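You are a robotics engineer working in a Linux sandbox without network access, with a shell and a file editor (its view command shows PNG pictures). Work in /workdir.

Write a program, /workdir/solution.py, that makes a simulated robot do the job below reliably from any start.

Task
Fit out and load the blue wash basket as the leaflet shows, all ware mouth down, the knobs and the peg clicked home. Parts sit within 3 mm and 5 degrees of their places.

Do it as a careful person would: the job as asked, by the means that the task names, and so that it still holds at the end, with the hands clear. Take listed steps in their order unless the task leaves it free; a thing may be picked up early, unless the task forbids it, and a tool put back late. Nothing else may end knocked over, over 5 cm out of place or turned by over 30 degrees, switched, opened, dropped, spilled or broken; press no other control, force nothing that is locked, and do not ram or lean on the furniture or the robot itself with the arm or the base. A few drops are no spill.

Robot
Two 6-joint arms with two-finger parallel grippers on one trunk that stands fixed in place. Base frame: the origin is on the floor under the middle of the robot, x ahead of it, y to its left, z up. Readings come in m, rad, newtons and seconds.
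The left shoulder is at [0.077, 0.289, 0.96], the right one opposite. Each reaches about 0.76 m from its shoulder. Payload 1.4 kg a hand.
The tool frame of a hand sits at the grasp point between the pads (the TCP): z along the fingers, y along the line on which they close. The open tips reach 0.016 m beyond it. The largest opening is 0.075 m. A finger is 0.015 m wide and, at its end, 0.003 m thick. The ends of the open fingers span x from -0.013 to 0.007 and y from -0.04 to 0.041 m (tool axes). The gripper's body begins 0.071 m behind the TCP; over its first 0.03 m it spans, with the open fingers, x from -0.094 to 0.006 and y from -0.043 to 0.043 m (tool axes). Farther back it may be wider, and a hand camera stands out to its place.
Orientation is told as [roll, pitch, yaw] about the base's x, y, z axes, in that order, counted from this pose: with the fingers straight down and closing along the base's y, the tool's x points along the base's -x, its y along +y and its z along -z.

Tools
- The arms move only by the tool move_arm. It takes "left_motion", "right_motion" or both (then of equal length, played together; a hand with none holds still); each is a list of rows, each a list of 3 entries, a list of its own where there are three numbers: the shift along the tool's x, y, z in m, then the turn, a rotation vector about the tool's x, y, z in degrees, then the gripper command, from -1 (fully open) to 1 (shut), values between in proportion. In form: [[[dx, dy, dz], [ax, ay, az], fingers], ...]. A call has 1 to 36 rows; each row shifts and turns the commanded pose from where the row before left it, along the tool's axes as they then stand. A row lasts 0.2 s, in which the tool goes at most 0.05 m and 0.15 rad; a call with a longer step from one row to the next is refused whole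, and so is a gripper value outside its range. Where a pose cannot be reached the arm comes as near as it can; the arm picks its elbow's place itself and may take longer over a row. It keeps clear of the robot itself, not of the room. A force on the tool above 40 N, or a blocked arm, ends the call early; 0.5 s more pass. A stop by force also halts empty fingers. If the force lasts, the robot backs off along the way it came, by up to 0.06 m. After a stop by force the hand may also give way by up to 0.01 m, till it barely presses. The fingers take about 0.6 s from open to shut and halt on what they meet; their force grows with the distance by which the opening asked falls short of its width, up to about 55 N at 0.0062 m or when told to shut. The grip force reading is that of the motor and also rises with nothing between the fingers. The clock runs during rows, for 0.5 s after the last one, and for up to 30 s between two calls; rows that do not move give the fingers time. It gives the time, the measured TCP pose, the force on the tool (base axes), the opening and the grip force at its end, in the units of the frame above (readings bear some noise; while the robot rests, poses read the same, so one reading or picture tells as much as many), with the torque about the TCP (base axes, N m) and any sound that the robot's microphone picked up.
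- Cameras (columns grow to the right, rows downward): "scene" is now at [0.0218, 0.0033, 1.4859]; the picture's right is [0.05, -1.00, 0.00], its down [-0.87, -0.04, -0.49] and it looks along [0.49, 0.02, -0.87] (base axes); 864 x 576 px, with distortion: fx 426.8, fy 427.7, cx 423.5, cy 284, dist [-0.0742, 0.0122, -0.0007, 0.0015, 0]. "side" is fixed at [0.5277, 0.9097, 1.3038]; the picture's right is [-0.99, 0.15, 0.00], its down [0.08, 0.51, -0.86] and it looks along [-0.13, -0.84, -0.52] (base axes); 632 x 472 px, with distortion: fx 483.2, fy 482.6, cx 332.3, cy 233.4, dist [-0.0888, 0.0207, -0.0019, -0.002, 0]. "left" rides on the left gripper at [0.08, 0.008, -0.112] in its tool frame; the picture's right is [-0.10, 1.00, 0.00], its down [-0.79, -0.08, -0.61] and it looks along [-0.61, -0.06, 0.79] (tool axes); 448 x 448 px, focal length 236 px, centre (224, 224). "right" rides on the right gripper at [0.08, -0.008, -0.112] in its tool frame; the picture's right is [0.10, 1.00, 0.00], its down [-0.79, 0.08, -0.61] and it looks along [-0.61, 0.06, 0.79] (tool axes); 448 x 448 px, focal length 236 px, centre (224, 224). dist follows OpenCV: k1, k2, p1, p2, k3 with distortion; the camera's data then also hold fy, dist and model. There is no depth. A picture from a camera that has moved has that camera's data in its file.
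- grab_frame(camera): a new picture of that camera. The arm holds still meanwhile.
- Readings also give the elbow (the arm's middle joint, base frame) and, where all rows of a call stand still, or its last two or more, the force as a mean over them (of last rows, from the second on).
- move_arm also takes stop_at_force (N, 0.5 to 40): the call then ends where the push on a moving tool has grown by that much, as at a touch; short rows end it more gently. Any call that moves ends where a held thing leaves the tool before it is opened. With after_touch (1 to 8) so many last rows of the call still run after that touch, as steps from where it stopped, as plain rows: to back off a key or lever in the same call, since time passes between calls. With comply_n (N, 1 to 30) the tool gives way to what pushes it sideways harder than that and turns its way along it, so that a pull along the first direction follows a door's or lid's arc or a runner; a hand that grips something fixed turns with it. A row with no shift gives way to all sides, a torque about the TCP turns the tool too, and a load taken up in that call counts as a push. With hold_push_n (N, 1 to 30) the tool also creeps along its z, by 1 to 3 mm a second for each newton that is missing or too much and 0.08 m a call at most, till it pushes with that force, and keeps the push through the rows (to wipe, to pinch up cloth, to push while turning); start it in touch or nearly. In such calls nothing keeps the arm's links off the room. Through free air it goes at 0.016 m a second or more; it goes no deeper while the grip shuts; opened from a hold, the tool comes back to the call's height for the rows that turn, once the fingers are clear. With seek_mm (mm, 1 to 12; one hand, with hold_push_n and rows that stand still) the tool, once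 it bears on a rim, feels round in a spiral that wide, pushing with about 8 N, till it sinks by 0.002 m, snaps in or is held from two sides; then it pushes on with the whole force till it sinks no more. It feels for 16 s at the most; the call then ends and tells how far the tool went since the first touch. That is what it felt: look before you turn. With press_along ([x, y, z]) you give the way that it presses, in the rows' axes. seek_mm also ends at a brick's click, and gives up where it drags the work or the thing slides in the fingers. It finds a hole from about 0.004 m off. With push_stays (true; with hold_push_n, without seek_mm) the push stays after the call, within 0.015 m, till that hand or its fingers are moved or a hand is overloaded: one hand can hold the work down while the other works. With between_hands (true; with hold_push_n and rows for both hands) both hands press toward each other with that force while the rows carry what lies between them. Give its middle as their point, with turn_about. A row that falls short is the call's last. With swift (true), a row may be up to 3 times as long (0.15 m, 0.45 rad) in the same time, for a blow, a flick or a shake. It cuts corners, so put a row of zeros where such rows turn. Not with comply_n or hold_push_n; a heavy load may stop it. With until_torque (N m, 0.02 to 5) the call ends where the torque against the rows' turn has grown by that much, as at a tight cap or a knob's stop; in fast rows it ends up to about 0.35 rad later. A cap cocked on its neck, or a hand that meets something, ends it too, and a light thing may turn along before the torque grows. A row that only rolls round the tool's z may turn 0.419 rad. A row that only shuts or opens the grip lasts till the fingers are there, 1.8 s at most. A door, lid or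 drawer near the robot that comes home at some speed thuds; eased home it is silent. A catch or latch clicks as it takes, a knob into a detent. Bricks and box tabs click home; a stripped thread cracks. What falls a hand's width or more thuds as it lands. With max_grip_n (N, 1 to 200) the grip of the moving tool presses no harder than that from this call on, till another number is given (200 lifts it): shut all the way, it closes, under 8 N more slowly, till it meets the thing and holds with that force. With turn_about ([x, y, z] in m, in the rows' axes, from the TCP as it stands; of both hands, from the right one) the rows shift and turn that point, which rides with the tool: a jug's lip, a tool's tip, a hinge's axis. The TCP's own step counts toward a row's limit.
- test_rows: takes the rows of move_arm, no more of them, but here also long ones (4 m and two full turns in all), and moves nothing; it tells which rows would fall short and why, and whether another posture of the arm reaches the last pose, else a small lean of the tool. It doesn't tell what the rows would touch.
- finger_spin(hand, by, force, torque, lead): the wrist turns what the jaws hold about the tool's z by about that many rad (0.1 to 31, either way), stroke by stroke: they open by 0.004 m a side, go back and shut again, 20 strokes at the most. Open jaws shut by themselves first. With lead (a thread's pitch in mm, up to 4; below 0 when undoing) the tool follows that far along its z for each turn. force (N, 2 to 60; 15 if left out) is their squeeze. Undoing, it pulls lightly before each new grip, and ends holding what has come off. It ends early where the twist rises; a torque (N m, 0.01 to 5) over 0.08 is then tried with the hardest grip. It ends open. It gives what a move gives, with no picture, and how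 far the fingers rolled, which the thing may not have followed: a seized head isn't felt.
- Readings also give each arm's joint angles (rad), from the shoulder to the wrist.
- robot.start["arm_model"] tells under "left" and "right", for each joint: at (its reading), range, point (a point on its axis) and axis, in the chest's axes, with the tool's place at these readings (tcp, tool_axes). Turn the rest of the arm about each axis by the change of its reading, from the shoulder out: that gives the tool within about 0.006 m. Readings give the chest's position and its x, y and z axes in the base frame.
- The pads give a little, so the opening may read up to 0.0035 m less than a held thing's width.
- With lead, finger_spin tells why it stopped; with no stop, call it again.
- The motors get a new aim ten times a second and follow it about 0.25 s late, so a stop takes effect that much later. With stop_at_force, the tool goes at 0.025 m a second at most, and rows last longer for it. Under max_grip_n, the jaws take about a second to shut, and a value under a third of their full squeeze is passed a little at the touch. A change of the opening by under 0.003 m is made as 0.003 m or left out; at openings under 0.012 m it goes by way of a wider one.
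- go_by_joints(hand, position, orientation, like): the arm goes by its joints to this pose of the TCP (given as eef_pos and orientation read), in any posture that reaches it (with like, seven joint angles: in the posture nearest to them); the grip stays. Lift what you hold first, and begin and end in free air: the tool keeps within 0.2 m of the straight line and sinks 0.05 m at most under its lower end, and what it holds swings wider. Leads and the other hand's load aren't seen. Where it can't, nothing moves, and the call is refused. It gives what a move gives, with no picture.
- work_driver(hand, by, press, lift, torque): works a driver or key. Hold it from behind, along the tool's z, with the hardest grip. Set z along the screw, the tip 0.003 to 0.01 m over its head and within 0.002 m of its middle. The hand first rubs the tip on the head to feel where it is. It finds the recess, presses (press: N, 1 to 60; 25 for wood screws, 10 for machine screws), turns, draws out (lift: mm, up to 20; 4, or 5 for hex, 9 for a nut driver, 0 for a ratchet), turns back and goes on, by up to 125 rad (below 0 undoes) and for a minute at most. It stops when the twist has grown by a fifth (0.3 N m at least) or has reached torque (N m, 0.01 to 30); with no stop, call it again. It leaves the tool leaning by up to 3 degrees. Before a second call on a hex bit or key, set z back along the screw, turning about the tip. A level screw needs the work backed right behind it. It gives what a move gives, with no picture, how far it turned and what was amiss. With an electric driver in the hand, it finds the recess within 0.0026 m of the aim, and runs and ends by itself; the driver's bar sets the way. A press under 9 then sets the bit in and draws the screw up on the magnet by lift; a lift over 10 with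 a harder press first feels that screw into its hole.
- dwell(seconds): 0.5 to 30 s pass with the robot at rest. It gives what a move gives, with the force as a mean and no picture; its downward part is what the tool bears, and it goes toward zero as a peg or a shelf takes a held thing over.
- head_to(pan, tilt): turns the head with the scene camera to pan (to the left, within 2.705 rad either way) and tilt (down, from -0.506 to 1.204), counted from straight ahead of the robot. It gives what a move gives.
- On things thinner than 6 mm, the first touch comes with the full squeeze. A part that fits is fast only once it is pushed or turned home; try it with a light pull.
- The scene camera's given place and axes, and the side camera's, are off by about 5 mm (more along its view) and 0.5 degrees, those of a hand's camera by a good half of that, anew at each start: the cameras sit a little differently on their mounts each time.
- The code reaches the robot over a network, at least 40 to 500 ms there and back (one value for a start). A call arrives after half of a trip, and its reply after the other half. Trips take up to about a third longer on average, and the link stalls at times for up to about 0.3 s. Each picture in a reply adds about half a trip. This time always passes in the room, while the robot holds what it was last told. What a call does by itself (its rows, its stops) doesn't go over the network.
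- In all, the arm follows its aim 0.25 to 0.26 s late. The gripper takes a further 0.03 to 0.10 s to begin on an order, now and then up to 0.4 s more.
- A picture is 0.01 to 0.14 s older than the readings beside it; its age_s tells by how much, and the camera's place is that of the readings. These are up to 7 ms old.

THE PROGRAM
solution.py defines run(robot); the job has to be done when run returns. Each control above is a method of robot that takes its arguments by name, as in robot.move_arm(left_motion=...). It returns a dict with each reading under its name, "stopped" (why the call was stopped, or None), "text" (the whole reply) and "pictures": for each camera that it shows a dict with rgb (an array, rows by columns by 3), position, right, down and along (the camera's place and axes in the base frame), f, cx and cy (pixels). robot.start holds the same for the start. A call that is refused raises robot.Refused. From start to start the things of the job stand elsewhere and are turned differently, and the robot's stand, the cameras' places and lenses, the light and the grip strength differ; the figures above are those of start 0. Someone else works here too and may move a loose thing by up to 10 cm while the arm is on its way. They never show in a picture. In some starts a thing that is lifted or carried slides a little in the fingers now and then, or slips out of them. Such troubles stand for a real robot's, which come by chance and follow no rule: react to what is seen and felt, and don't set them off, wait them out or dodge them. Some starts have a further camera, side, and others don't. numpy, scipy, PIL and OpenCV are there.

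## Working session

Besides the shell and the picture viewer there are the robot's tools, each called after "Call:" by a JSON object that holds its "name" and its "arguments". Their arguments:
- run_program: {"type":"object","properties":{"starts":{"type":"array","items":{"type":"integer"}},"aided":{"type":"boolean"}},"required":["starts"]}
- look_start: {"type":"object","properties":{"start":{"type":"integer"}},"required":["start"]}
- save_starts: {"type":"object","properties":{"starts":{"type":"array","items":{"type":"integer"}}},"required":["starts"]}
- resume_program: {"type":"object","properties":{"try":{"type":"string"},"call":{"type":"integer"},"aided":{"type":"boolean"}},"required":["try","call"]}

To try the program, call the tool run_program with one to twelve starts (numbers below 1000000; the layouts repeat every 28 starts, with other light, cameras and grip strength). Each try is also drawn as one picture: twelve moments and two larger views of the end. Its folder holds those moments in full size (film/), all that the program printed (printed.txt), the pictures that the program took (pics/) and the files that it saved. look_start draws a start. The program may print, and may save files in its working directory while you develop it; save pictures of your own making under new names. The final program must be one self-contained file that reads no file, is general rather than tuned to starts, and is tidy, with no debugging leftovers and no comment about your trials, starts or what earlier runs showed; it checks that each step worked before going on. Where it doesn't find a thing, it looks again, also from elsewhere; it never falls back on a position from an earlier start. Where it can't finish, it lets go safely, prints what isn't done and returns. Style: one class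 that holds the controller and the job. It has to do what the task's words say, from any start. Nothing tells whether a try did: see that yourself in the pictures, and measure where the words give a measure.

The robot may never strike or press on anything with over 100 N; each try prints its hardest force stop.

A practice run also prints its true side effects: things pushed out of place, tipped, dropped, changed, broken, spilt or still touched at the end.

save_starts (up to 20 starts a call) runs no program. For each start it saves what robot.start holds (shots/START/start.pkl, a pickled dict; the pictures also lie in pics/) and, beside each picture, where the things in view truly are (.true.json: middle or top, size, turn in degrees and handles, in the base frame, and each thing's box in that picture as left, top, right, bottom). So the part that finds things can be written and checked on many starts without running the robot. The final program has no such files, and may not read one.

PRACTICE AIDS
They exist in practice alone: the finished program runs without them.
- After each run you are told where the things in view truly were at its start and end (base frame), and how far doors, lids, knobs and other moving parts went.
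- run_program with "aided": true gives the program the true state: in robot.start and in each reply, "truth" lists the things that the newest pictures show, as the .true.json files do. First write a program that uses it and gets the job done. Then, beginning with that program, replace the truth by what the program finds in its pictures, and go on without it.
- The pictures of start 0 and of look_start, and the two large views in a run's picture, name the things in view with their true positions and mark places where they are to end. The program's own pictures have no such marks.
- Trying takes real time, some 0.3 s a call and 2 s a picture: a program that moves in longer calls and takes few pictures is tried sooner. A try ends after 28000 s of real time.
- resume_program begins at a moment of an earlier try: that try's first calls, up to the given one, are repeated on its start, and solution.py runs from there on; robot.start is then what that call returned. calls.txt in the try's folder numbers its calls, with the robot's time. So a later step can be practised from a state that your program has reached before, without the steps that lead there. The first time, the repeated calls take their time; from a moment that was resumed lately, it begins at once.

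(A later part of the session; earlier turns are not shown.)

```bash
cd /workdir; cat src/i_job.py; cat dev/tail.py
```

```text
    # ------------------------------------------------------------ bringing the basket within reach

    def basket_room(self, poses):
        """For each pose of the basket, its gap from the trays and, less room for fingers, from the loose parts."""
        points = np.vstack([apply(B, BASKET_FOOT) for B in poses])
        loose = [(part.kind.form, part.T) for part in self.parts if part.frame == "table"]
        room = np.minimum(distance(points, self.trays), distance(points + 0.008 * UP, loose) - 0.012)
        return room.reshape(len(poses), -1).min(1)

    def basket_spot(self, turns, wish):
        """The place nearest to the wished one where the basket has room in each of those turns."""
        tray = self.trays[0][1][:3, 3]
        spots = [np.array([x, y, TABLE]) for x in np.arange(max(tray[0] - 0.127, 0.4), tray[0] - 0.01, 0.01)
                 for y in np.arange(tray[1] + 0.24, tray[1] + 0.37, 0.005)]
        room = np.min([self.basket_room([pose(spot, rz(turn)) for spot in spots]) for turn in turns], axis=0)
        return spots[np.argmin(np.linalg.norm((spots - wish)[:, :2], axis=1) - 12 * np.minimum(room, 0.009))]

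    def basket_route(self, goal):
        """Poses that lead the basket to the goal, by way of a place with room to turn if it needs one."""
        B = self.basket()
        route = level_path(B, goal)
        if self.basket_room(route).min() < min(0.004, self.basket_room([B, goal]).min() - 0.001):
            spot = self.basket_spot([yaw_of(T) for T in route[::2]], (B + goal)[:3, 3] / 2)
            stops = [B, pose(spot, B[:3, :3]), pose(spot, goal[:3, :3]), goal]
            route = [T for a, b in zip(stops, stops[1:]) for T in level_path(a, b)]
        return route

    def drag_basket(self, hand, route):
        """Takes the basket by the wall that leads farthest along the route, and slides it that far."""
        B, choices = self.basket(), []
        others = self.bounds + self.fixtures + self.things(*[part for part in self.parts if part.frame == "basket"])
        for G, opening in BASKET_GRASPS:
            if self.raised(hand, B @ G, HOVER, 0) is None or self.posture_cost(hand, B @ G) > 3:
                continue
            costs = np.array([self.posture_cost(hand, T @ G) for T in route])
            costs[gaps(self.spheres(hand, [T @ G for T in route], opening), others) < 0.01] = np.inf
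            n = np.argmax(np.r_[costs, np.inf] > 3)
            if n and gaps(self.spheres(hand, [B @ G], opening), self.obstacles())[0] > 0.003:
                choices.append((n - 0.3 * costs[:n].mean() + 1.5 * G[2, 0] - 20 * G[2, 3], n, G, opening))
        if not choices:
            return False
        _, n, G, opening = max(choices, key=lambda choice: choice[0])
        self.set_fingers(hand, opening)
        if not self.travel(hand, shifted(B @ G, HOVER * UP)) or not self.sight_basket(self.look(hand)):
            return self.find_basket_again(hand)
        if np.linalg.norm((self.basket() - B)[:3, 3]) > 0.01:
            return True
        self.glide(hand, shifted(self.basket() @ G, 0.025 * UP))
        if self.glide(hand, self.basket() @ G):
            self.set_fingers(hand, 0, max_grip_n=45)
            self.drive(hand, [self.joints(hand, shifted(T @ G, 0.001 * UP)) for T in route[:n]], free=False)
            self.move_basket_estimate(self.tool(hand) @ inv(G))
            self.relax(hand)
            self.set_fingers(hand, opening)
        self.back_off(hand)
        return (self.sight_basket(self.look_at(hand, self.basket()[:3, 3] + 0.02 * UP, 0.25))
                or self.find_basket_again(hand))

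    def arrange_basket(self):
        """Slides the basket to where both hands reach all of it, its socket toward the robot."""
        goal = pose(self.basket_spot([-np.pi / 2], np.array([0.25, 0, TABLE])), rz(-np.pi / 2))
        for _ in range(7):
            if self.basket_near(goal, 0.012, 6) or not any(
                    self.drag_basket(hand, self.basket_route(goal)) for hand in SIDE if self.arms[hand].looks):
                break
        self.arranged = self.basket()

    def basket_near(self, T, shift, degrees):
        off = to_vector(inv(T) @ self.basket())
        return np.linalg.norm(off[:2]) < shift and abs(off[5]) < rad(degrees)

    # ------------------------------------------------------------ picking and placing

    def relax(self, hand):
        """Takes the push off whatever the hand bears on."""
        arm = self.arms[hand]
        self.send(hand, [forward(hand, arm.q + arm.lag.mean(0))] * 2)

    def back_off(self, hand, height=HOVER):
        top = self.raised(hand, self.tool(hand), height)
        if top is None or not self.glide(hand, top, free=False):
            self.send(hand, [shifted(self.read_pose(hand), height * share * UP) for share in (0.3, 0.6, 1, 1)])

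    def approach(self, move):
        """Brings the open hand over the part and measures it from there. Tells whether it lies as planned."""
        hand, part, planned = move.hand, move.part, self.pose_of(move.part)
        for attempt in range(3):
            before = self.pose_of(part)
            top = self.raised(hand, before @ move.grip, HOVER)
            if top is None or not (self.glide if attempt else self.travel)(hand, top):
                return False
            view = self.look(hand)
            if part.frame == "basket" and not self.sight_basket(view):
                self.find_basket_again(hand)
                return False
            if not self.sight_part(view, part, doubt([0.002, 0.002, 0.0012], [0.003, 0.003, 0.01], before)):
                part.examined = False
                return False
            if np.linalg.norm((self.pose_of(part) - before)[:3, 3]) < 0.005:
                break
        return np.linalg.norm((self.pose_of(part) - planned)[:3, 3]) < 0.02

    def grip(self, move):
        """Closes the hand on the part. Tells whether it holds it."""
        hand, part, opening = move.hand, move.part, move.width + move.part.kind.leeway + 0.002
        self.set_fingers(hand, opening)
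        if not self.approach(move):
            return False
        move.origin, move.clicks = self.pose_of(part), self.clicks
        goal = move.origin @ move.grip
        reached = self.settle(hand, shifted(goal, 0.022 * UP), PAD[None], 0.0012) and self.glide(hand, goal, 0.008)
        if reached and abs((self.tool(hand) - goal)[2, 3]) > 0.003:
            reached = self.glide(hand, goal, 0.008, free=False) and (self.tool(hand) - goal)[2, 3] < 0.007
        if reached:
            self.set_fingers(hand, 0, max_grip_n=part.kind.squeeze)
        if not (reached and max(0.0014, move.width - 0.008) < self.opening(hand) < move.width + 0.005):
            self.set_fingers(hand, opening)
            self.back_off(hand)
            part.examined = False
            return False
        self.set_pose(part, move.origin, hand)
        part.T[1, 3], part.width = inv(move.grip)[1, 3], self.opening(hand)
        part.covariance = part.covariance + doubt([0.001, 0.0007, 0.001], 0.03 if part.kind.round else 0.004, part.T)
        return True

    def check_hold(self, hand, view):
        """Measures how the part sits in the fingers now. If it is gone, it is forgotten and the hand opens."""
        part = self.held(hand)
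        if self.opening(hand) > max(0.0014, part.width - 0.006):
            self.sight_part(view, part, doubt(0.0003, 0.008 if part.kind.round else 0.002, part.T))
            return True
        self.parts.remove(part)
        self.set_fingers(hand, 0.03)
        return False

    def observe(self, move, aside=True):
        """Measures the part in the hand and the basket, by the hand's own camera and from aside by the other's."""
        hand, part = move.hand, move.part
        view = self.look(hand)
        if not self.check_hold(hand, view):
            return False
        if move.target.frame == "table":
            return True
        sighted = part.kind is not GRID and self.sight_basket(view)
        second = (aside or not sighted) and self.watch(OTHER[hand], part)
        return second and self.sight_part(second, part, doubt([0.0008, 0.0002, 0.001], [0.002, 0.012, 0.002], part.T),
                                          LOOK_NOISE if sighted else doubt(0.003, 0.01)) or sighted

    def goal(self, move, height, aside=(0, 0)):
        """The tool's pose that holds the part so high above its target."""
        return shifted(self.pose_of(move.target) @ move.spin @ inv(move.part.T), [*aside, height])

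    def offsets(self, move):
        """How far the feet of the held part are from where they are to rest."""
        feet = move.part.kind.feet
        return apply(self.pose_of(move.part), feet) - apply(self.pose_of(move.target) @ move.spin, feet)

    def line_up(self, move, height, within, aside=(0, 0)):
        return self.settle(move.hand, self.goal(move, height, aside), apply(move.part.T, move.part.kind.feet), within)

    def carry(self, move, height):
        """Brings the held part over its target, and again if it or the basket is then seen to have shifted."""
        hand, part, target = move.hand, move.part, move.target
        for _ in range(3):
            cost, move.spin = self.holds(hand, part, self.pose_of(target), [(inv(part.T), move.width)], 0.3)[0]
            if cost > BLOCKED + 18 or not self.travel(hand, self.goal(move, height)):
                return False
            before = self.goal(move, height)
            if self.observe(move):
                change = to_vector(inv(before) @ self.goal(move, height))
                if np.linalg.norm(change[:3]) < 0.012 and np.linalg.norm(change[3:]) < rad(5):
                    return True
            elif not (self.held(hand) and self.find_basket_again(hand)):
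                return False
        return False

    def lower_ware(self, move):
        """Lets a cup down into its cell and sets it on the middle of it."""
        hand, entry = move.hand, move.part.kind.entry
        if not (self.line_up(move, entry + 0.004, 0.002) and self.glide(hand, self.goal(move, 0.009), 0.008, free=False)
                and self.observe(move, aside=False) and self.offsets(move)[0, 2] < 0.018):
            return False
        for _ in range(4):
            self.line_up(move, 0.005, 0.0012)
            self.glide(hand, self.goal(move, -0.001), 0.004, free=False)
            if np.linalg.norm(self.offsets(move)[0, :2]) < 0.0011:
                break
        return True

    def thread(self, move):
        """Feels the part into its guides, into its socket or onto its studs, and takes it home."""
        hand, kind = move.hand, move.part.kind
        for attempt, aside in enumerate(POKES):
            if attempt % 3 == 0 and not (self.line_up(move, kind.entry + 0.007, 0.0015) and self.observe(move)):
                return False
            if not (self.line_up(move, kind.entry + 0.004, 0.0008, aside)
                    and self.glide(hand, self.goal(move, kind.entry - 0.01, aside), 0.004, free=False)
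                    and self.observe(move)):
                return False
            off = self.offsets(move)
            if off[:, 2].max() < kind.entry - 0.0035 and np.abs(off[:, :2]).max() < 0.0035 and self.take_home(move):
                return True
            self.glide(hand, self.goal(move, kind.entry + 0.009, aside), free=False)
        return False

    def take_home(self, move):
        """Lets a threaded part down to its seat. A peg or knob is pushed till it clicks, unless the hand leans too far."""
        hand, part, force = move.hand, move.part, 0
        if part.kind not in PUSH_FITS:
            self.glide(hand, self.goal(move, -0.006), 0.006, free=False)
            return self.offsets(move)[:, 2].max() < 0.007
        if self.tool(hand)[2, 2] > -np.cos(rad(28)):
            return True
        seat = shifted(self.tool(hand), -self.offsets(move)[0, 2] * UP)
        for most in (22, 29, 36):
            if self.clicks > move.clicks or self.reply[hand + "_wrist_force"][2] > 32 or self.reply["stopped"]:
                break
            self.push(hand, seat, part.T[:3, 3], np.linspace(force, most, 7)[1:])
            force = most
        self.push(hand, self.tool(hand), part.T[:3, 3], [force / 2, 3])
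        part.clicked = self.clicks > move.clicks
        return part.clicked

    def put(self, move):
        """Lifts the held part, carries it to its target and seats it there."""
        hand, kind = move.hand, move.part.kind
        self.back_off(hand)
        if not (self.check_hold(hand, self.look(hand))
                and self.carry(move, 0.016 + (kind.entry if move.target.frame == "basket" else 0.008))):
            return False
        if kind in WARE and move.target.frame == "basket":
            return self.lower_ware(move)
        if move.target.place is not None:
            return self.thread(move)
        return self.line_up(move, 0.012, 0.002) and self.glide(hand, self.goal(move, -0.002), 0.005, free=False)

    def set_aside(self, move):
        """Sets the held part down at a free place, or where it was taken from, when it cannot go to its target."""
        hand, part = move.hand, move.part
        places = [(self.holds(hand, part, T, [(inv(part.T), move.width)], 0.3)[0][0], T)
                  for T in self.stages(part) + [move.origin]]
        for _, T in sorted(places, key=lambda place: place[0])[:3]:
            move.target = self.stage_at(T)
            if self.put(move) or not self.held(hand):
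                break
        else:
            points, solids = apply(self.pose_of(part), part.kind.surface), self.obstacles(part)
            drop = next(d for d in count(0, 0.002) if distance(points - d * UP, solids).min() < 0.002)
            self.glide(hand, shifted(self.tool(hand), -drop * UP), free=False)
        if self.held(hand):
            self.let_go(move)

    def let_go(self, move):
        self.relax(move.hand)
        self.set_pose(move.part, self.pose_of(move.part))
        self.set_fingers(move.hand, move.width + move.part.kind.leeway)
        self.back_off(move.hand)
        move.part.examined = False

    def check_place(self, part, place, hand):
        """Measures where a part has come to rest in the basket, and tells whether that is its place."""
        kind, sightings = part.kind, 0
        wanted = min((place @ spin for spin in kind.spins), key=lambda T: np.linalg.norm(T - part.T))
        if kind in WARE:
            part.T, part.covariance = pose([*part.T[:2, 3], place[2, 3]]), doubt([0.002, 0.002, 0.0003], 0.008)
        else:
            part.T = shifted(wanted, (part.T - place)[2, 3] * UP * (kind.round and not part.clicked))
            part.covariance = doubt([0.0002 if kind in DIVIDERS else 0.001, 0.001, 0.003], [0.02, 0.03, 0.012])
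        for yaw in () if part.clicked else (-35, 35, 0):
            view = self.look_at(hand, self.pose_of(part)[:3, 3], 0.2 if kind.round else 0.28, yaw,
                                0 if kind in WARE else 20, part)
            if self.sight_basket(view):
                sightings += self.sight_part(view, part, NO_DOUBT)
            else:
                self.find_basket_again(hand)
            if sightings == 2 or sightings and kind in WARE and np.linalg.norm((part.T - place)[:2, 3]) < 0.001:
                break
        off = apply(part.T, kind.feet) - apply(wanted, kind.feet)
        allowed = min(0.0017 + 0.0003 * len(part.tried), 0.0028) if kind in WARE else 0.003
        part.examined = part.clicked or sightings > 0
        seated = np.linalg.norm(off[:, :2], axis=1).max() < allowed and off[:, 2].max() < 0.005 and kind not in PUSH_FITS
        part.place = place if part.clicked or sightings and seated else None
        return part.place is not None

    # ------------------------------------------------------------ the job

    def open_places(self, kind):
        """The empty places for that kind, the farthest from the right hand first."""
        places = [T for T in kind.places if not any(part.place is T for part in self.parts)]
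        return sorted(places, key=lambda T: -np.linalg.norm((self.basket() @ T)[:2, 3] - [0.06, -0.3]))

    def next_move(self, kind):
        """The move that goes toward filling an open place, first of all with a part that is nearly there."""
        loose, places = [part for part in self.of_kind(kind) if part.place is None], self.open_places(kind)
        for part, place in product(loose, places):
            if np.linalg.norm((self.pose_of(part) - self.basket() @ place)[:2, 3]) < 0.025:
                return self.plan([part], place)
        return self.plan(loose, places[0]) if loose else None

    def fit_one(self, kind):
        """One move toward filling the next open place of that kind. Tells whether it is worth going on."""
        if len(self.of_kind(kind)) < len(kind.places):
            self.search(kind)
        for part in self.of_kind(kind):
            if not part.examined and not self.examine(part):
                return True
        if not self.basket_near(self.arranged, 0.03, 12):
            self.arrange_basket()
        move = self.next_move(kind)
        if move is None:
            return False
        move.part.tried.append(move.way)
        if not self.grip(move):
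            return True
        move.part.stagings += move.target.place is None
        off = self.offsets(move)[0]
        threaded = kind in PUSH_FITS and np.linalg.norm(off[:2]) < 0.004 and off[2] < kind.entry - 0.002
        if threaded and move.target.place is not None and self.take_home(move) or self.put(move):
            self.let_go(move)
            if move.target.place is not None:
                self.check_place(move.part, move.target.place, move.hand)
        elif self.held(move.hand):
            self.set_aside(move)
        return True

    def do_step(self, kind):
        for _ in range(3 * len(kind.places) + 5):
            if not self.open_places(kind) or not self.fit_one(kind):
                break
        return not self.open_places(kind)

    def inspect(self):
        """Checks all the ware once more before the grid covers it, and puts right what has shifted."""
        for part in [part for part in self.parts if part.kind in WARE and part.place is not None]:
            self.check_place(part, part.place, "right")
        return all(self.do_step(kind) for kind in WARE)

    def prepare(self):
        if not (self.survey() and self.calibrate("left")):
            return False
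        self.arrange_basket()
        return self.calibrate("right")

    def run(self):
        if self.prepare():
            for kind in STEPS:
                if kind is GRID and not self.inspect() or not self.do_step(kind):
                    break
        for hand in SIDE:
            self.park(hand)
        for kind in STEPS:
            if self.open_places(kind):
                print(f"Not done: {len(self.open_places(kind))} x {kind.name}")


def run(robot):
    BasketLoader(robot).run()

# ================= development only
import pickle, time, io, base64, zlib, traceback
np.set_printoptions(precision=1, suppress=True, linewidth=200)
_TRUTH = {}; _G = globals(); _N = [0]; _LOG = []; _CLOCK = [0]; _SAVE = _G.get('_SAVE', True)
_IDS = {id(k): ('k', i) for i, k in enumerate(STEPS)}
_IDS.update({id(T): ('p', i, n) for i, k in enumerate(STEPS) for n, T in enumerate(k.places)})
class _P(pickle.Pickler):
    def persistent_id(self, o): return _IDS.get(id(o))
class _U(pickle.Unpickler):
    def persistent_load(self, p): return STEPS[p[1]] if p[0] == 'k' else STEPS[p[1]].places[p[2]]
def _dump(j):
    b = io.BytesIO(); d = {k: v for k, v in vars(j).items() if k not in ('robot', 'numbers', 'prepare', 'do_step')}
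    d['reply'] = {k: v for k, v in d['reply'].items() if k not in ('pictures', 'truth', 'arm_model')}; _P(b).dump(d); return b.getvalue()
_OUT = open('dbg.txt', 'w') if _SAVE else None
def _say(*a): print('%d|%.0f' % (_N[0], _CLOCK[0]), *a, flush=True, file=_OUT)
class _Robot:
    def __init__(s, r): s.r = r; s.start = r.start; s.Refused = r.Refused; _LOG.append(('start', {}, {k: v for k, v in r.start.items() if k != 'pictures'}))
    def __getattr__(s, name):
        def call(**kw):
            _N[0] += 1; r = getattr(s.r, name)(**kw); _CLOCK[0] = r.get('clock', _CLOCK[0]); q = dict(r)
            q['pictures'] = {c: {k: (cv2.imencode('.png', v)[1] if k == 'rgb' else v) for k, v in p.items()} for c, p in (r.get('pictures') or {}).items()} if _SAVE else {}
            _LOG.append((name, kw, q))
            if _N[0] > _G.get('_CAP', 900) + _G.get('_CALL', 0): raise RuntimeError('cap')
            if q['pictures'] and r.get('truth'): _TRUTH.update({t['name']: t for t in r['truth']}, all=r['truth'])
            if r.get('stopped'): _say('  STOP', r['stopped'][:110])
            for line in r.get('text', '').split('\n'):
                if any(w in line.lower() for w in ('heard', 'out of reach')): _say('  SOUND', line[-110:])
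            return r
        return call
def _overlay(view, fit, tag):
    if not _SAVE or not hasattr(fit, 'pixels'): return
    im = cv2.resize(view.rgb.clip(0, 255).astype(np.uint8), None, fx=2, fy=2, interpolation=cv2.INTER_CUBIC)
    for p, f in zip(fit.pixels, fit.found): cv2.circle(im, tuple(int(x) for x in np.round((p * 2 + .5) * 16)), 10, (255, 255, 0) if f > .4 else (255, 0, 255), -1, cv2.LINE_AA, 4)
    if im.shape[0] == 896: im = im[:640][::-1, ::-1]
    cv2.imwrite('o%04d_%s.jpg' % (_N[0], tag), np.ascontiguousarray(im[..., ::-1]), [1, 85])
_last = {}
def _keep(name):
    f = _G[name]
    def g(*a, **k): _last[name] = r = f(*a, **k); return r
    _G[name] = g
_keep('fit_basket'); _keep('track_part')
def _mm(A, B): v = to_vector(inv(A) @ B); return '%s%s' % (A[:3, :3] @ v[:3] * 1e3, np.degrees(A[:3, :3] @ v[3:]))
def _where(T): return '%s ax%s' % (np.round(T[:3, 3] * 1e3).astype(int), np.round(T[:3, 2] * 100).astype(int))
def _wrap(name, before=None, after=None):
    f = getattr(BasketLoader, name)
    def g(self, *a, **k):
        m = before(self, *a, **k) if before else None; r = f(self, *a, **k)
        if after: after(self, r, m, *a, **k)
        return r
    setattr(BasketLoader, name, g)
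_wrap('sight_basket', lambda j, v, *a, **k: inv(j.tool(v.hand)) @ j.basket(), lambda j, r, m, v, *a, **k: (
    _say('   B', v.hand[0], r, '%.2f %.2f n%d' % (_last['fit_basket'].score, _last['fit_basket'].rim, _last['fit_basket'].count), _mm(j.basket() @ inv(m), j.tool(v.hand))),
    (not r or _last['fit_basket'].score < .45) and _overlay(v, _last['fit_basket'], 'B' + v.hand[0])))
_wrap('sight_part', lambda j, v, p, *a, **k: j.pose_of(p), lambda j, r, m, v, p, *a, **k: (
    _say('   P', v.hand[0], p.kind.name[:5], p.frame, r, '%.2f n%d s%.1f' % (_last['track_part'].score, _last['track_part'].count, getattr(_last['track_part'], 'swell', 9)), _mm(m, j.pose_of(p))), _overlay(v, _last['track_part'], 'P' + v.hand[0])))
_wrap('survey', None, lambda j, r, m: (_say('survey', r, _where(j.basket()), round(np.degrees(j.state[20])), len(j.parts)), [_say('  ', p.kind.name, _where(j.pose_of(p))) for p in j.parts if p.kind in (PEG, KNOB, GRID)]))
_wrap('calibrate', None, lambda j, r, m, h: _say('calibrate', h, r, np.degrees(j.errors(h)[0]), j.errors(h)[1] * 1e3, (j.arms[h].mount - CAMERA_IN_TOOL[h])[:3, 3] * 1e3))
_wrap('drag_basket', None, lambda j, r, m, h, route: _say('drag', r, len(route), _where(j.basket()), round(np.degrees(j.state[20])), 'goal', _where(route[-1])))
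_wrap('examine', None, lambda j, r, m, p: _say(' examine', p.kind.name, r, _where(j.pose_of(p)), getattr(p, 'note', '')))
_wrap('search', None, lambda j, r, m, k: _say(' search', k.name, r, [_where(j.pose_of(p)) for p in j.of_kind(k) if p.place is None]))
_wrap('plan', lambda j, *a, **k: time.process_time(), lambda j, r, m, *a, **k: _say('PLAN', None if r is None else '%s %s %s tilt %.0f w%.0f cost %.0f -> %s %s t%.0f' % (
    r.part.kind.name, _where(j.pose_of(r.part)), r.hand, -np.degrees(np.arctan2(r.grip[2, 0], -r.grip[2, 2])), r.width * 1e3, r.cost, 'stage' if r.target.place is None else 'place', _where(j.pose_of(r.target)), time.process_time() - m)))
_wrap('grip', None, lambda j, r, m, mv: _say(' pick', r, 'open %.1f' % (1e3 * j.opening(mv.hand)), 'F %.0f' % j.reply[mv.hand + '_finger_force']))
_wrap('watch', None, lambda j, r, m, h, p: (_say('   W', h[0], r is not None, '%.2f %.2f n%d' % (_last['fit_basket'].score, _last['fit_basket'].rim, _last['fit_basket'].count))))
_wrap('push', None, lambda j, r, m, h, T, p, f: _say('    g push %.0f' % f[-1], r, _mm(T, j.tool(h)), 'z%.1f' % (1e3 * (j.tool(h)[2, 3] - TABLE)), np.array(j.reply[h + '_wrist_force'])))
_wrap('observe', None, lambda j, r, m, mv, *a, **k: _say('   O', bool(r), (j.offsets(mv) * 1e3).round(1).tolist()))
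_wrap('set_aside', None, lambda j, r, m, mv: _say(' set_aside', j.held(mv.hand) is None))
_wrap('put', None, lambda j, r, m, mv: _say(' put', r))
_wrap('glide', None, lambda j, r, m, h, T, *a, **k: _say('    g', r, _mm(T, j.tool(h)), 'z%.1f' % (1e3 * (j.tool(h)[2, 3] - TABLE)), np.array(j.reply[h + '_wrist_force'])))
def _true(j, p, place):
    B = _TRUTH.get('wash basket'); c = [t for t in _TRUTH.get('all', []) if p.kind.name.split()[-1] in t['name'] and p.kind.name.split()[0] in t['name']]
    if not B or not c: return ''
    yaw = j.state[20] + wrap(rad(B['yaw']) - j.state[20], np.pi / 2); F = pose([*B['centre'][:2], TABLE], rz(yaw)) @ pose([0, .01, 0])
    return 'TRUE %s' % (min((apply(inv(F), t['centre']) - place[:3, 3] for t in c), key=np.linalg.norm) * 1e3)
_wrap('check_place', None, lambda j, r, m, p, t, *a: _say('CHECK', p.kind.name, r, 'click' if p.clicked else (p.T - t)[:3, 3] * 1e3, _true(j, p, t)))
_wrap('sync', None, lambda j, r, m, h: _say('    g sync', h, j.arms[h].synced, _mm(j.arms[h].command, j.read_pose(h))))
_wrap('find_basket_again', None, lambda j, r, m, h: _say(' refind', r, _where(j.basket()), round(np.degrees(j.state[20]))))
def _check(j, r, m, *a, **k):
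    if _SAVE: open('st%04d.pkl' % _N[0], 'wb').write(_dump(j))
_wrap('fit_one', None, _check); _wrap('prepare', None, _check)
def run(robot):
    t = time.process_time(); robot = _Robot(robot)
    try:
        if '_STATE' in _G:
            j = BasketLoader.__new__(BasketLoader); vars(j).update(_U(io.BytesIO(zlib.decompress(base64.b64decode(_STATE)))).load())
            j.robot, j.numbers, j.prepare, _N[0] = robot, count(1000), lambda: True, _CALL
        else: j = BasketLoader(robot)
        step = j.do_step
        def do_step(k):
            if '_ONLY' in _G and k.name[:2] not in _ONLY: return True
            r = step(k); _say('STEP', k.name, r)
            return r or k in PUSH_FITS
        j.do_step = do_step
        if '_HOOK' in _G: _HOOK(j)
        _G['_J'] = j; j.run()
    except Exception: print(traceback.format_exc()[-700:]); _say(traceback.format_exc())
    finally:
        if _SAVE: pickle.dump(_LOG, open('log.pkl', 'wb'))
    print('cpu %.0f calls %d' % (time.process_time() - t, _N[0]))
```

```bash
cd /workdir; cat dev/show.sh; dev/show.sh 016_start86 60 125 v '   [BW] '
```

```text
#!/bin/bash
# show.sh run [from to [v]]
f=/workdir/runs/$1/dbg.txt
if [ -n "$4" ]; then awk -F'|' -v a=$2 -v b=$3 '$1>=a && $1<=b' $f | grep -v "${5:-zzzz}" | sed 's/  */ /g; s/\[ /[/g; s/ \]/]/g' | cut -c1-120
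else awk -F'|' -v a=${2:-0} -v b=${3:-99999} '$1>=a && $1<=b' $f | grep -v '   g \|   B \|   P \|   W \|   O \|calibr\|survey\|^[0-9|]*    [kgp]\|pick True\|put True' | sed 's/ax\[  0   0 100\]//g; s/  */ /g; s/\[ /[/g; s/ \]/]/g; s/|[0-9]*//; s/ divider//; s/ t[0-9]*$//' | cut -c1-110; fi
61|161 P r peg right True 0.69 n45 s0.2 [0. -0.1 0.3][0. 0.2 0.3]
61|161 O True [[-2.0, -1.8, 22.4]]
62|162 g True [-0.9 -1. -0.2][-0.1 0. 0.] z36.3 [0.6 0.4 -0.3]
63|164 g True [-1.3 1. 1.9][-0.1 -0.1 0.1] z24.4 [-0.2 -0.9 2.5]
63|164 put True
66|168 g True [1.1 0.5 0.7][0. -0.1 -0.] z75.3 [0.3 -0.1 -0.5]
71|179 examine peg True [413 -184 758] ax[-1 -100 3] 
71|179 PLAN peg [413 -184 758] ax[-1 -100 3] right tilt 64 w20 cost 11 -> place [335 141 794] ax[0 0 100] t12
75|206 P r peg table True 0.93 n65 s0.2 [-0.9 -0.2 -0.][-0. -0.4 0.]
76|207 g True [-0.5 0.6 -0.7][-0.3 0.2 0.3] z47.8 [0.3 0.5 0.]
77|209 g True [-0.4 1.2 -0.9][0.1 0.1 -0.1] z25.7 [0. -0.4 0.4]
78|210 pick True open 19.8 F 36
79|212 g True [2. -0.1 1.1][0. -0. -0.1] z76.2 [-0.5 -0.5 -1.1]
80|212 P r peg right True 0.97 n56 s0.2 [-0.1 0. -0.4][1.5 0.2 0.5]
83|222 P r peg right True 0.90 n54 s0.1 [0. 0.3 0.][-0.4 -0.1 -0.1]
86|229 P l peg right True 0.79 n24 s0.1 [-0.3 -0.4 0.1][-0.1 0.1 0.1]
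86|229 O True [[0.4, -0.1, 27.6]]
87|230 g True [-0.1 -0.2 0.1][-0.2 0.1 0.1] z78.4 [0.3 -0.1 1.]
88|230 P r peg right True 0.85 n56 s0.0 [0. 0.1 -0.1][-0.2 -0. -0.]
89|230 P l peg right True 0.94 n24 s-0.2 [-0.3 -2.3 1.5][-0.5 0.2 0.]
89|230 O True [[-1.1, -0.0, 19.7]]
90|232 g True [-0.2 0.2 0.6][-0.1 0.3 0.2] z75.1 [0.7 0.3 0.4]
91|234 g True [0.1 2.5 10.4][1.5 -0.8 0.2] z70.9 [-1.7 -2. 4.1]
92|234 P r peg right True 0.74 n40 s-0.1 [0.1 0.4 -1.1][0.4 -0.1 -0.]
93|234 P l peg right True 0.87 n27 s0.2 [-0. -2.3 2.1][0.2 -0.2 0.1]
93|234 O True [[0.8, 2.3, 13.2]]
94|236 g True [-0. 0.6 -0.9][0. -0.1 0.] z79.5 [-0.5 0.1 -1.3]
95|237 g True [0.9 0.7 2.][0.4 -0.2 0.] z77.4 [0.3 -0.4 1.7]
96|238 g True [-0.1 -0.3 -0.4][0. 0.1 0.] z75.1 [0.9 0.2 1.]
97|240 g True [2.4 4.6 11.1][1.7 -0.9 0.1] z72.5 [-2.9 -4. 3.9]
98|240 P r peg right True 0.61 n41 s-0.0 [0.2 0.5 -0.1][0.5 -0.1 -0.1]
99|240 P l peg right True 0.91 n33 s0.2 [-3.9 -3.4 1.7][0.1 -0.1 0.1]
99|240 O True [[-0.6, 3.5, 14.5]]
100|242 g True [-0.4 0.6 -2.][-0.1 0.2 0.1] z78.6 [0.4 -0.8 -1.4]
101|244 g True [1.4 2. 3.1][0.6 -0.1 -0.] z78.7 [-1. 0.1 1.2]
102|245 g True [0.6 2.3 2.2][0.4 -0.3 0.] z77.8 [0.2 -0.5 1.9]
103|246 g True [0.6 2. 2.1][0.4 -0.5 0.2] z77.6 [0.6 0. 1.8]
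104|247 g True [0.6 1.5 2.5][0.4 -0.1 -0.] z78.1 [0.5 1. 0.]
105|249 g True [3. 4.6 15.][2.4 -1.4 0.2] z76.6 [-1.9 -2. 5.5]
106|249 P r peg right True 0.69 n53 s-0.1 [0.7 1.7 0.2][-0.3 0.5 -0.]
107|249 P l peg right True 0.77 n31 s0.0 [0.2 -1.6 1.4][-0.2 -0. 0.]
107|249 O True [[6.4, 5.7, 18.1]]
108|251 g True [0.7 -1.4 -0.9][-0.3 -0.1 0.1] z79.3 [0.5 -1. 1.]
109|252 g True [0.6 -0.6 0.9][0. -0.2 -0.3] z79.1 [0.6 0.2 1.3]
110|252 P r peg right True 0.66 n55 s-0.0 [0.2 0.7 -0.2][0.1 0. 0.1]
111|252 P l peg right True 0.44 n27 s-0.0 [-1. -2.3 0.7][-0.4 0.1 0.1]
111|252 O True [[-0.2, 2.5, 12.9]]
112|255 g True [-0.8 -0.4 -2.][-0.2 0.1 0.1] z72.9 [0.7 2.2 0.]
113|256 g True [-0.5 -2.1 -2.2][-0.7 0.4 -0.] z72.7 [-0.3 -0.1 -0.9]
114|257 g True [0.4 -0.5 -0.8][-0.3 0.3 -0.1] z74.1 [0.1 0.2 0.8]
115|259 g True [2.5 3.5 10.9][1.7 -1.2 -0.] z71.8 [-0.7 -1.5 3.5]
116|259 P r peg right True 0.78 n38 s-0.1 [0.2 0.4 -0.7][0.4 -0.1 0.1]
117|259 P l peg right True 0.75 n23 s-0.1 [2. -5.3 4.5][0. -0.2 0.1]
117|259 O True [[6.6, 1.6, 16.0]]
118|261 g True [0.2 -0.1 -2.1][-0.2 0.1 -0.2] z78.2 [0.1 -0.6 -1.8]
119|262 g True [0. 0. 0.8][0.1 0.1 -0.1] z76.1 [0.2 -0.8 0.9]
120|264 g True [3.2 4.4 12.1][1.7 -1.3 0.] z73.4 [-2. -4.6 4.9]
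121|264 P r peg right False 0.35 n33 s0.3 [0. 0. 0.][0. 0. 0.]
122|264 P l peg right True 0.69 n23 s-0.1 [-2.3 -1.3 0.4][0.1 -0. 0.]
122|264 O True [[0.8, 6.3, 14.2]]
123|266 g True [0.2 -0.3 -2.1][-0.3 -0. -0.] z78.2 [-1. -0.2 -1.1]
124|267 g True [0. 0.3 1.2][-0. 0. 0.] z76.4 [0.6 -0.5 1.7]
125|269 g True [3.2 4.6 12.1][2.1 -1.1 0.1] z73.3 [-2.7 -4. 5.7]
```

```bash
cd /workdir; for s in 84 87 88 89 91 93 96 97 99 104 105; do echo == $s; grep -E 'PLAN|CHECK|pick|put|SOUND' runs/016_start$s/dbg.txt | cut -c1-150 | head -9; done
```

```text
== 84
51|134 PLAN peg [ 326 -299  758] ax[-69  72   3] right tilt -90 w20 cost 15 -> stage [ 352 -290  758] ax[   0 -100    0] t16
58|167  pick True open 19.8 F 33
65|181  put True
73|198 PLAN peg [ 356 -291  758] ax[  -2 -100    3] right tilt 64 w20 cost 11 -> place [292   1 794] ax[  0   0 100] t15
79|230  pick True open 19.5 F 33
96|257  put True
106|283 CHECK peg False [0.  0.  9.9] 
111|296 PLAN peg [345   6 759] ax[-99 -14   5] left tilt -0 w31 cost 17 -> stage [333 210 750] ax[100   0   0] t20
119|338  pick True open 30.1 F 33
== 87
51|125 PLAN peg [ 411 -343  750] ax[-96  28  -5] right tilt -90 w20 cost 18 -> stage [ 449 -200  758] ax[   0 -100    0] t6
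58|143  pick True open 19.8 F 39
65|154  put True
73|170 PLAN peg [ 443 -201  757] ax[   0 -100    3] right tilt 64 w20 cost 11 -> place [380  20 794] ax[  0   0 100] t7
80|194  pick True open 19.6 F 38
130|249  put True
132|252   SOUND heard: thud
133|254   SOUND heard: thud
140|273 CHECK peg False [0.  0.  0.5] 
== 88
53|139 PLAN peg [ 332 -273  756] ax[77 64 -2] right tilt -0 w31 cost 16 -> stage [ 365 -245  758] ax[-50  87   0] t17
59|171  pick True open 30.0 F 36
65|183  put True
73|198 PLAN peg [ 368 -245  758] ax[-48  88   2] right tilt 60 w20 cost 11 -> place [293  66 794] ax[  0   0 100] t16
80|230  pick True open 19.6 F 35
    if threaded and move.target.place is not None and self.take_home(move) or self.put(move):
  File "solution.py", line 1670, in put
== 89
51|130 PLAN peg [ 360 -214  750] ax[-100    3   -6] right tilt -90 w20 cost 16 -> stage [402 -67 758] ax[-87  50   0] t14
58|159  pick True open 19.8 F 35
64|168  put True
72|181 PLAN peg [401 -67 760] ax[-88  48   8] left tilt -40 w20 cost 10 -> place [330 103 794] ax[  0   0 100] t13
78|214  pick True open 19.5 F 36
    if threaded and move.target.place is not None and self.take_home(move) or self.put(move):
  File "solution.py", line 1670, in put
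== 91
53|149 PLAN peg [ 293 -213  750] ax[71 70  2] right tilt 90 w20 cost 15 -> stage [ 343 -167  758] ax[-50  87   0] t18
59|181  pick True open 19.8 F 36
65|192  put True
73|208 PLAN peg [ 338 -169  758] ax[-50  87   2] left tilt -40 w20 cost 10 -> place [291 104 794] ax[  0   0 100] t19
82|250  pick True open 19.6 F 37
111|295  put True
121|323 CHECK peg False [ 0.   0.  10.1] 
133|358 PLAN peg [357 124 760] ax[-82 -56   5] left tilt -90 w20 cost 18 -> stage [533 258 750] ax[  0 100   0] t20
139|394  pick True open 19.8 F 37
== 93
51|130 PLAN peg [ 412 -315  757] ax[-92  39   4] right tilt -0 w31 cost 19 -> stage [ 396 -248  758] ax[   0 -100    0] t13
58|162  pick True open 30.0 F 36
64|174  put True
72|186 PLAN peg [ 387 -248  757] ax[   0 -100    1] right tilt 60 w20 cost 11 -> place [324   9 794] ax[  0   0 100] t14
78|217  pick True open 19.9 F 38
    if threaded and move.target.place is not None and self.take_home(move) or self.put(move):
  File "solution.py", line 1670, in put
== 96
63|157 PLAN peg [ 409 -200  757] ax[ -8 100  -1] right tilt 60 w20 cost 11 -> place [326 100 794] ax[  0   0 100] t11
69|181  pick True open 19.7 F 38
    if threaded and move.target.place is not None and self.take_home(move) or self.put(move):
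  File "solution.py", line 1670, in put
== 97
68|164 PLAN peg [ 290 -226  758] ax[-97 -24   5] left tilt -0 w31 cost 21 -> stage [393 273 750] ax[87 50  0] t22
80|205  pick False open 43.7 F 0
85|220 PLAN peg [ 303 -187  758] ax[80 60 -5] left tilt -0 w31 cost 19 -> stage [393 273 750] ax[50 87  0] t23
97|268  pick True open 30.3 F 33
103|280  put True
111|297 PLAN peg [392 283 749] ax[49 87  1] left tilt 60 w20 cost 11 -> place [294 103 794] ax[  0   0 100] t29
117|337  pick True open 19.6 F 32
137|366  put True
147|388 CHECK peg False [0.  0.  8.3] 
== 99
51|129 PLAN peg [ 369 -278  757] ax[ 73 -68  -4] right tilt -0 w31 cost 18 -> stage [ 349 -340  758] ax[   0 -100    0] t11
57|152  pick True open 30.2 F 33
63|160  put True
66|164   SOUND heard: thud, thud
== 104
51|123 PLAN peg [ 408 -221  757] ax[-87 -49   6] right tilt -0 w31 cost 19 -> stage [ 402 -169  758] ax[   0 -100    0] t10
57|146  pick True open 30.0 F 33
63|155  put True
71|172 PLAN peg [ 405 -167  758] ax[   1 -100    1] right tilt 60 w20 cost 11 -> place [335  18 794] ax[  0   0 100] t10
78|201  pick True open 19.5 F 33
    if threaded and move.target.place is not None and self.take_home(move) or self.put(move):
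  File "solution.py", line 1670, in put
== 105
51|141 PLAN peg [ 419 -322  759] ax[87 49 -2] right tilt 90 w20 cost 15 -> stage [ 410 -274  758] ax[  0 100   0] t14
57|169  pick True open 19.7 F 33
63|180  put True
71|196 PLAN peg [ 409 -275  757] ax[  1 100  -3] right tilt 60 w20 cost 11 -> place [337   1 794] ax[  0   0 100] t14
77|224  pick True open 19.7 F 33
137|308  put False
143|327  put True
151|345 PLAN peg [ 407 -274  754] ax[ -1 100   2] right tilt 56 w20 cost 13 -> place [337   2 794] ax[  0   0 100] t18
157|380  pick True open 19.7 F 33
```

```bash
cd /workdir; cat dev/ov.py; python3 dev/ov.py 016_start86 2 0.7 88 89 92 93
```

```text
import sys,glob,cv2,numpy as np
run,cols,sc=sys.argv[1],int(sys.argv[2]),float(sys.argv[3]); ims=[]
for n in sys.argv[4:]:
    n,*crop=n.split(':'); run,n=n.split('/') if '/' in n else (run,n); tag=n.lstrip('0123456789'); n=int(n[:len(n)-len(tag)])
    f=sorted(glob.glob(f'/workdir/runs/{run}/o{n:04d}_{tag}*.jpg'))[::-1]; im=cv2.imread(f[0])
    if crop: x,y,w,h=map(int,crop[0].split(',')); im=im[y:y+h,x:x+w]
    im=cv2.resize(im,None,fx=sc,fy=sc,interpolation=cv2.INTER_AREA); cv2.putText(im,str(n),(3,14),0,.5,(0,255,255),1); ims.append(im)
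H=max(i.shape[0] for i in ims); W=max(i.shape[1] for i in ims); ims=[cv2.copyMakeBorder(i,0,H-i.shape[0],0,W-i.shape[1],0) for i in ims]
while len(ims)%cols: ims.append(ims[0]*0)
cv2.imwrite('/workdir/v/a.png',np.vstack([np.hstack(ims[i:i+cols]) for i in range(0,len(ims),cols)]))
```

View /workdir/v/a.png

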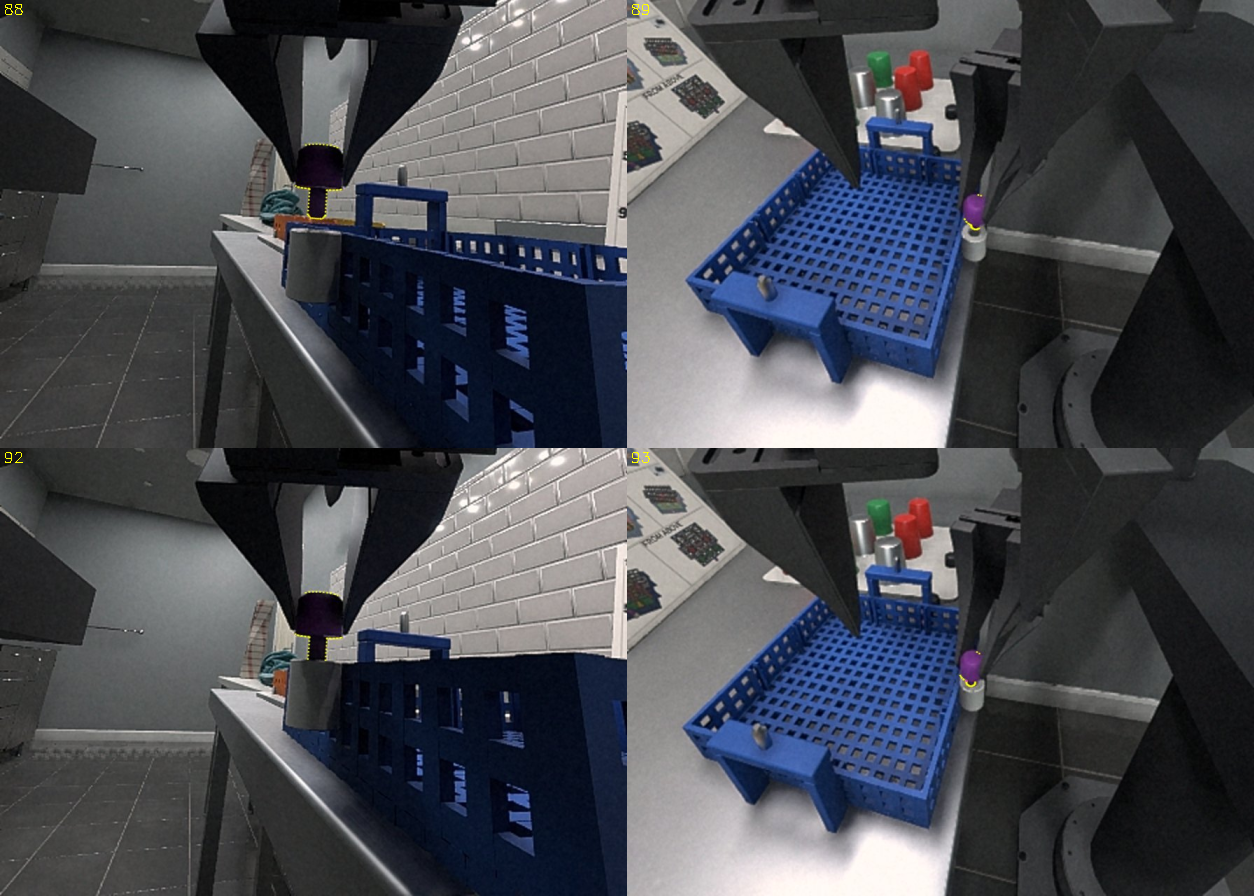

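```bash
cd /workdir; dev/show.sh 016_start89 78 112 v '   [W] '; echo; dev/show.sh 016_start91 84 122 v '   [BW] ' | tail -32
```

```text
78|214 pick True open 19.5 F 36
79|216 g True [-0.6 1.6 -2.][0. 0.1 -0.2] z77.3 [0.9 -0.5 -0.6]
80|216 P l peg left True 0.64 n36 s0.3 [-0.1 0.4 -1.2][-1.2 -1.3 -1.]
82|224 P l peg left True 0.92 n41 s0.4 [0. 0.1 0.9][-0.9 0.1 -0.6]
82|224 B l True 0.82 0.68 n722 [1.5 -2.1 -1.7][-0.1 0.2 0.3]
84|232 P r peg left False 0.00 n0 s9.0 [0. 0. 0.][0. 0. 0.]
84|232 O True [[2.7, -0.7, 27.7]]
85|233 g True [0.4 0. 2.4][-0.4 -0. 0.1] z84.5 [-0.2 0.8 0.1]
86|233 P l peg left True 0.92 n43 s0.3 [0. -0.1 0.5][-0.7 -0. 0.]
86|233 B l True 0.83 0.70 n706 [1.1 1.6 -0.3][0. -0. 0.3]
87|233 P r peg left False 0.00 n0 s9.0 [0. 0. 0.][0. 0. 0.]
87|233 O True [[1.8, 1.1, 22.4]]
88|236 g True [0.3 -0.3 -0.9][-0.2 -0.2 0.1] z77.6 [-0.3 1. 0.1]
89|237 g True [0.2 0.4 9.7][0.8 0.2 -0.4] z74.2 [-0.5 0.4 3.8]
90|237 P l peg left True 0.81 n36 s0.3 [0.1 -0. 0.3][-0.5 -0.3 0.]
90|237 B l True 0.81 0.65 n655 [-0.5 -0.5 0.1][0. -0. -0.]
91|237 P r peg left False 0.00 n0 s9.0 [0. 0. 0.][0. 0. 0.]
91|237 O True [[0.3, -0.2, 13.6]]
92|239 g True [1.7 -0.8 -1.9][-0.2 -0.5 -0.3] z81.3 [0.7 -0.8 -1.2]
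93|241 g True [0.4 0.5 2.5][0.1 -0. 0.] z80.6 [-1. 0.2 0.2]
94|242 g True [-0.4 1.1 10.5][0.7 0.2 -0.2] z74.6 [-1.3 0.3 4.1]
95|242 P l peg left True 0.79 n35 s0.2 [-0. -0.1 0.2][-0.3 -0.2 0.]
95|242 B l True 0.83 0.69 n665 [0.5 -1.4 0.1][-0. -0.1 0.4]
96|242 P r peg left False 0.00 n0 s9.0 [0. 0. 0.][0. 0. 0.]
96|242 O True [[0.3, -0.2, 13.8]]
97|245 g True [-1.8 1.5 -2.9][0.4 0.3 -0.] z80.0 [0.3 -0.3 -0.9]
98|246 g True [-0.4 -1.5 0.4][-0.4 -0.1 -0.] z78.3 [-1. 1.7 1.]
99|247 g True [-1.2 0.3 -0.5][0.6 0.5 0.] z77.4 [-0.2 1.1 0.3]
100|248 g True [-0.4 1.4 -0.1][0.3 0.3 0.] z77.8 [1.3 -1.3 0.4]
101|249 g True [-0.3 0.4 0.][0. 0.1 -0.1] z77.9 [-1.5 -0.2 -0.8]
102|251 g True [-0.7 0.6 10.6][0.8 -0. -0.3] z74.5 [-1.9 0.5 4.2]
103|251 P l peg left True 0.75 n33 s0.2 [0. -0.1 0.2][-0.3 -0.1 0.1]
103|251 B l True 0.82 0.68 n660 [-1.4 -1.4 -0.2][-0. 0. 0.2]
104|251 P r peg left False 0.00 n0 s9.0 [0. 0. 0.][0. 0. 0.]
104|251 O True [[0.4, -0.4, 13.9]]
105|253 g True [0. 1.1 -0.9][0.2 0.2 0.1] z81.8 [-0.2 -1.9 -0.4]
106|255 g True [0.7 0.4 0.][-0.2 -0.2 0.2] z80.7 [-0.4 0.2 -0.7]
107|255 P l peg left True 0.89 n39 s0.1 [-0.1 0. 0.1][-0.1 0.1 0.1]
107|255 B l True 0.82 0.68 n679 [0.6 0.6 -0.6][0. 0. 0.1]
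108|255 P r peg left False 0.00 n0 s9.0 [0. 0. 0.][0. 0. 0.]
108|255 O True [[1.3, 1.0, 19.6]]
109|257 g True [0.5 -0.5 -0.1][-0.3 -0.2 -0.2] z77.4 [0.3 -0.4 1.3]
110|258 g True [0.2 -0.9 0.1][-0.2 0. 0.] z77.7 [-0.7 1.5 -0.6]
111|259 g True [-0.4 -0.4 -0.5][0.2 -0. -0.2] z77.1 [0.1 -1.5 0.7]
112|261 g True [-0.3 0.4 12.4][0.6 0. -0.3] z76.0 [-0.6 -2.4 5.8]

90|271 g True [-0.7 0.9 -0.2][-0. -0.3 -0.1] z83.0 [-0.1 0. 0.]
91|271 P l peg left True 0.93 n44 s0.6 [0.3 0.2 0.5][-0.1 -0.7 -0.]
92|271 P r peg left True 0.80 n19 s0.2 [-0.9 -0.3 -1.1][0.1 -0.2 0.]
92|271 O True [[-1.5, -0.1, 19.3]]
93|274 g True [-0.1 0.6 -0.2][-0.1 -0.3 -0.2] z80.5 [-0.7 0.2 1.1]
94|276 g True [-0.6 -0.6 6.2][0.1 1. 0.5] z72.8 [-1.2 1. 2.1]
95|276 P l peg left True 0.86 n42 s0.4 [0.4 0.2 0.2][0.1 -0.6 0.]
96|276 P r peg left False 0.00 n0 s9.0 [0. 0. 0.][0. 0. 0.]
96|276 O True [[0.3, 0.3, 10.1]]
97|278 g True [1.4 -0.5 -1.][-0.1 0.1 0.3] z84.4 [-0.1 0. -0.2]
98|280 g True [-1.1 -0.2 -2.4][-0.1 0.1 -0.] z78.0 [-0.6 -0.8 0.8]
99|281 g True [2.7 -1.5 0.8][-0.1 -0.3 0.1] z81.2 [-0.9 -0.3 0.6]
100|283 g True [1.3 -0.7 1.2][-0.2 -0.3 0.] z81.6 [0.9 -0.3 -0.6]
101|284 g True [-1. 0.6 -0.6][-0. 0. -0.1] z79.8 [1.6 0.1 0.5]
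102|286 g True [-0.7 0.7 7.8][0.2 0.6 0.3] z74.1 [0. -0.3 2.2]
103|286 P l peg left True 0.93 n45 s0.3 [0.1 0.1 0.3][0.1 -0.5 0.1]
104|286 P r peg left False 0.00 n0 s9.0 [0. 0. 0.][0. 0. 0.]
104|286 O True [[-1.6, -0.3, 11.3]]
105|289 g True [-0.4 -0.2 -0.9][0. 0.2 0.2] z84.2 [0.4 -0.1 -0.2]
106|290 g True [-1. -0.3 -0.4][-0.1 -0. 0.2] z79.7 [-1.1 0.2 0.9]
107|292 g True [0.7 -0.5 -0.9][-0.1 0. -0.1] z79.1 [-0.1 -0.1 -0.1]
108|293 g True [-0.5 -0.1 -0.2][0.1 0.2 0.1] z79.9 [1.1 0.2 -0.2]
109|295 g True [-0.8 0.4 6.2][0.1 0.4 0.2] z72.3 [-0.9 -0.1 1.5]
110|295 P l peg left True 0.91 n44 s0.2 [-0.1 0. 0.2][0.1 -0.3 0.]
111|295 P r peg left False 0.00 n0 s9.0 [0. 0. 0.][0. 0. 0.]
111|295 O True [[0.5, 0.5, 9.4]]
111|295 put True
114|301 g True [0.8 -0.2 2.3][-0. -0.1 -0.] z125.2 [-0.2 0.2 -1.1]
117|312 P l peg basket False 0.22 n22 s-0.2 [0. 0. 0.][0. 0. 0.]
119|318 P l peg basket False 0.22 n24 s-0.2 [0. 0. 0.][0. 0. 0.]
121|323 P l peg basket False 0.20 n22 s0.1 [0. 0. 0.][0. 0. 0.]
121|323 CHECK peg False [0. 0. 10.1] 
```

```bash
cd /workdir; python3 dev/ov.py 016_start89 2 0.6 88 89 92 93
```

```text
Traceback (most recent call last):
  File "/workdir/dev/ov.py", line 5, in <module>
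    f=sorted(glob.glob(f'/workdir/runs/{run}/o{n:04d}_{tag}*.jpg'))[::-1]; im=cv2.imread(f[0])
                                                                                         ~^^^
IndexError: list index out of range
```

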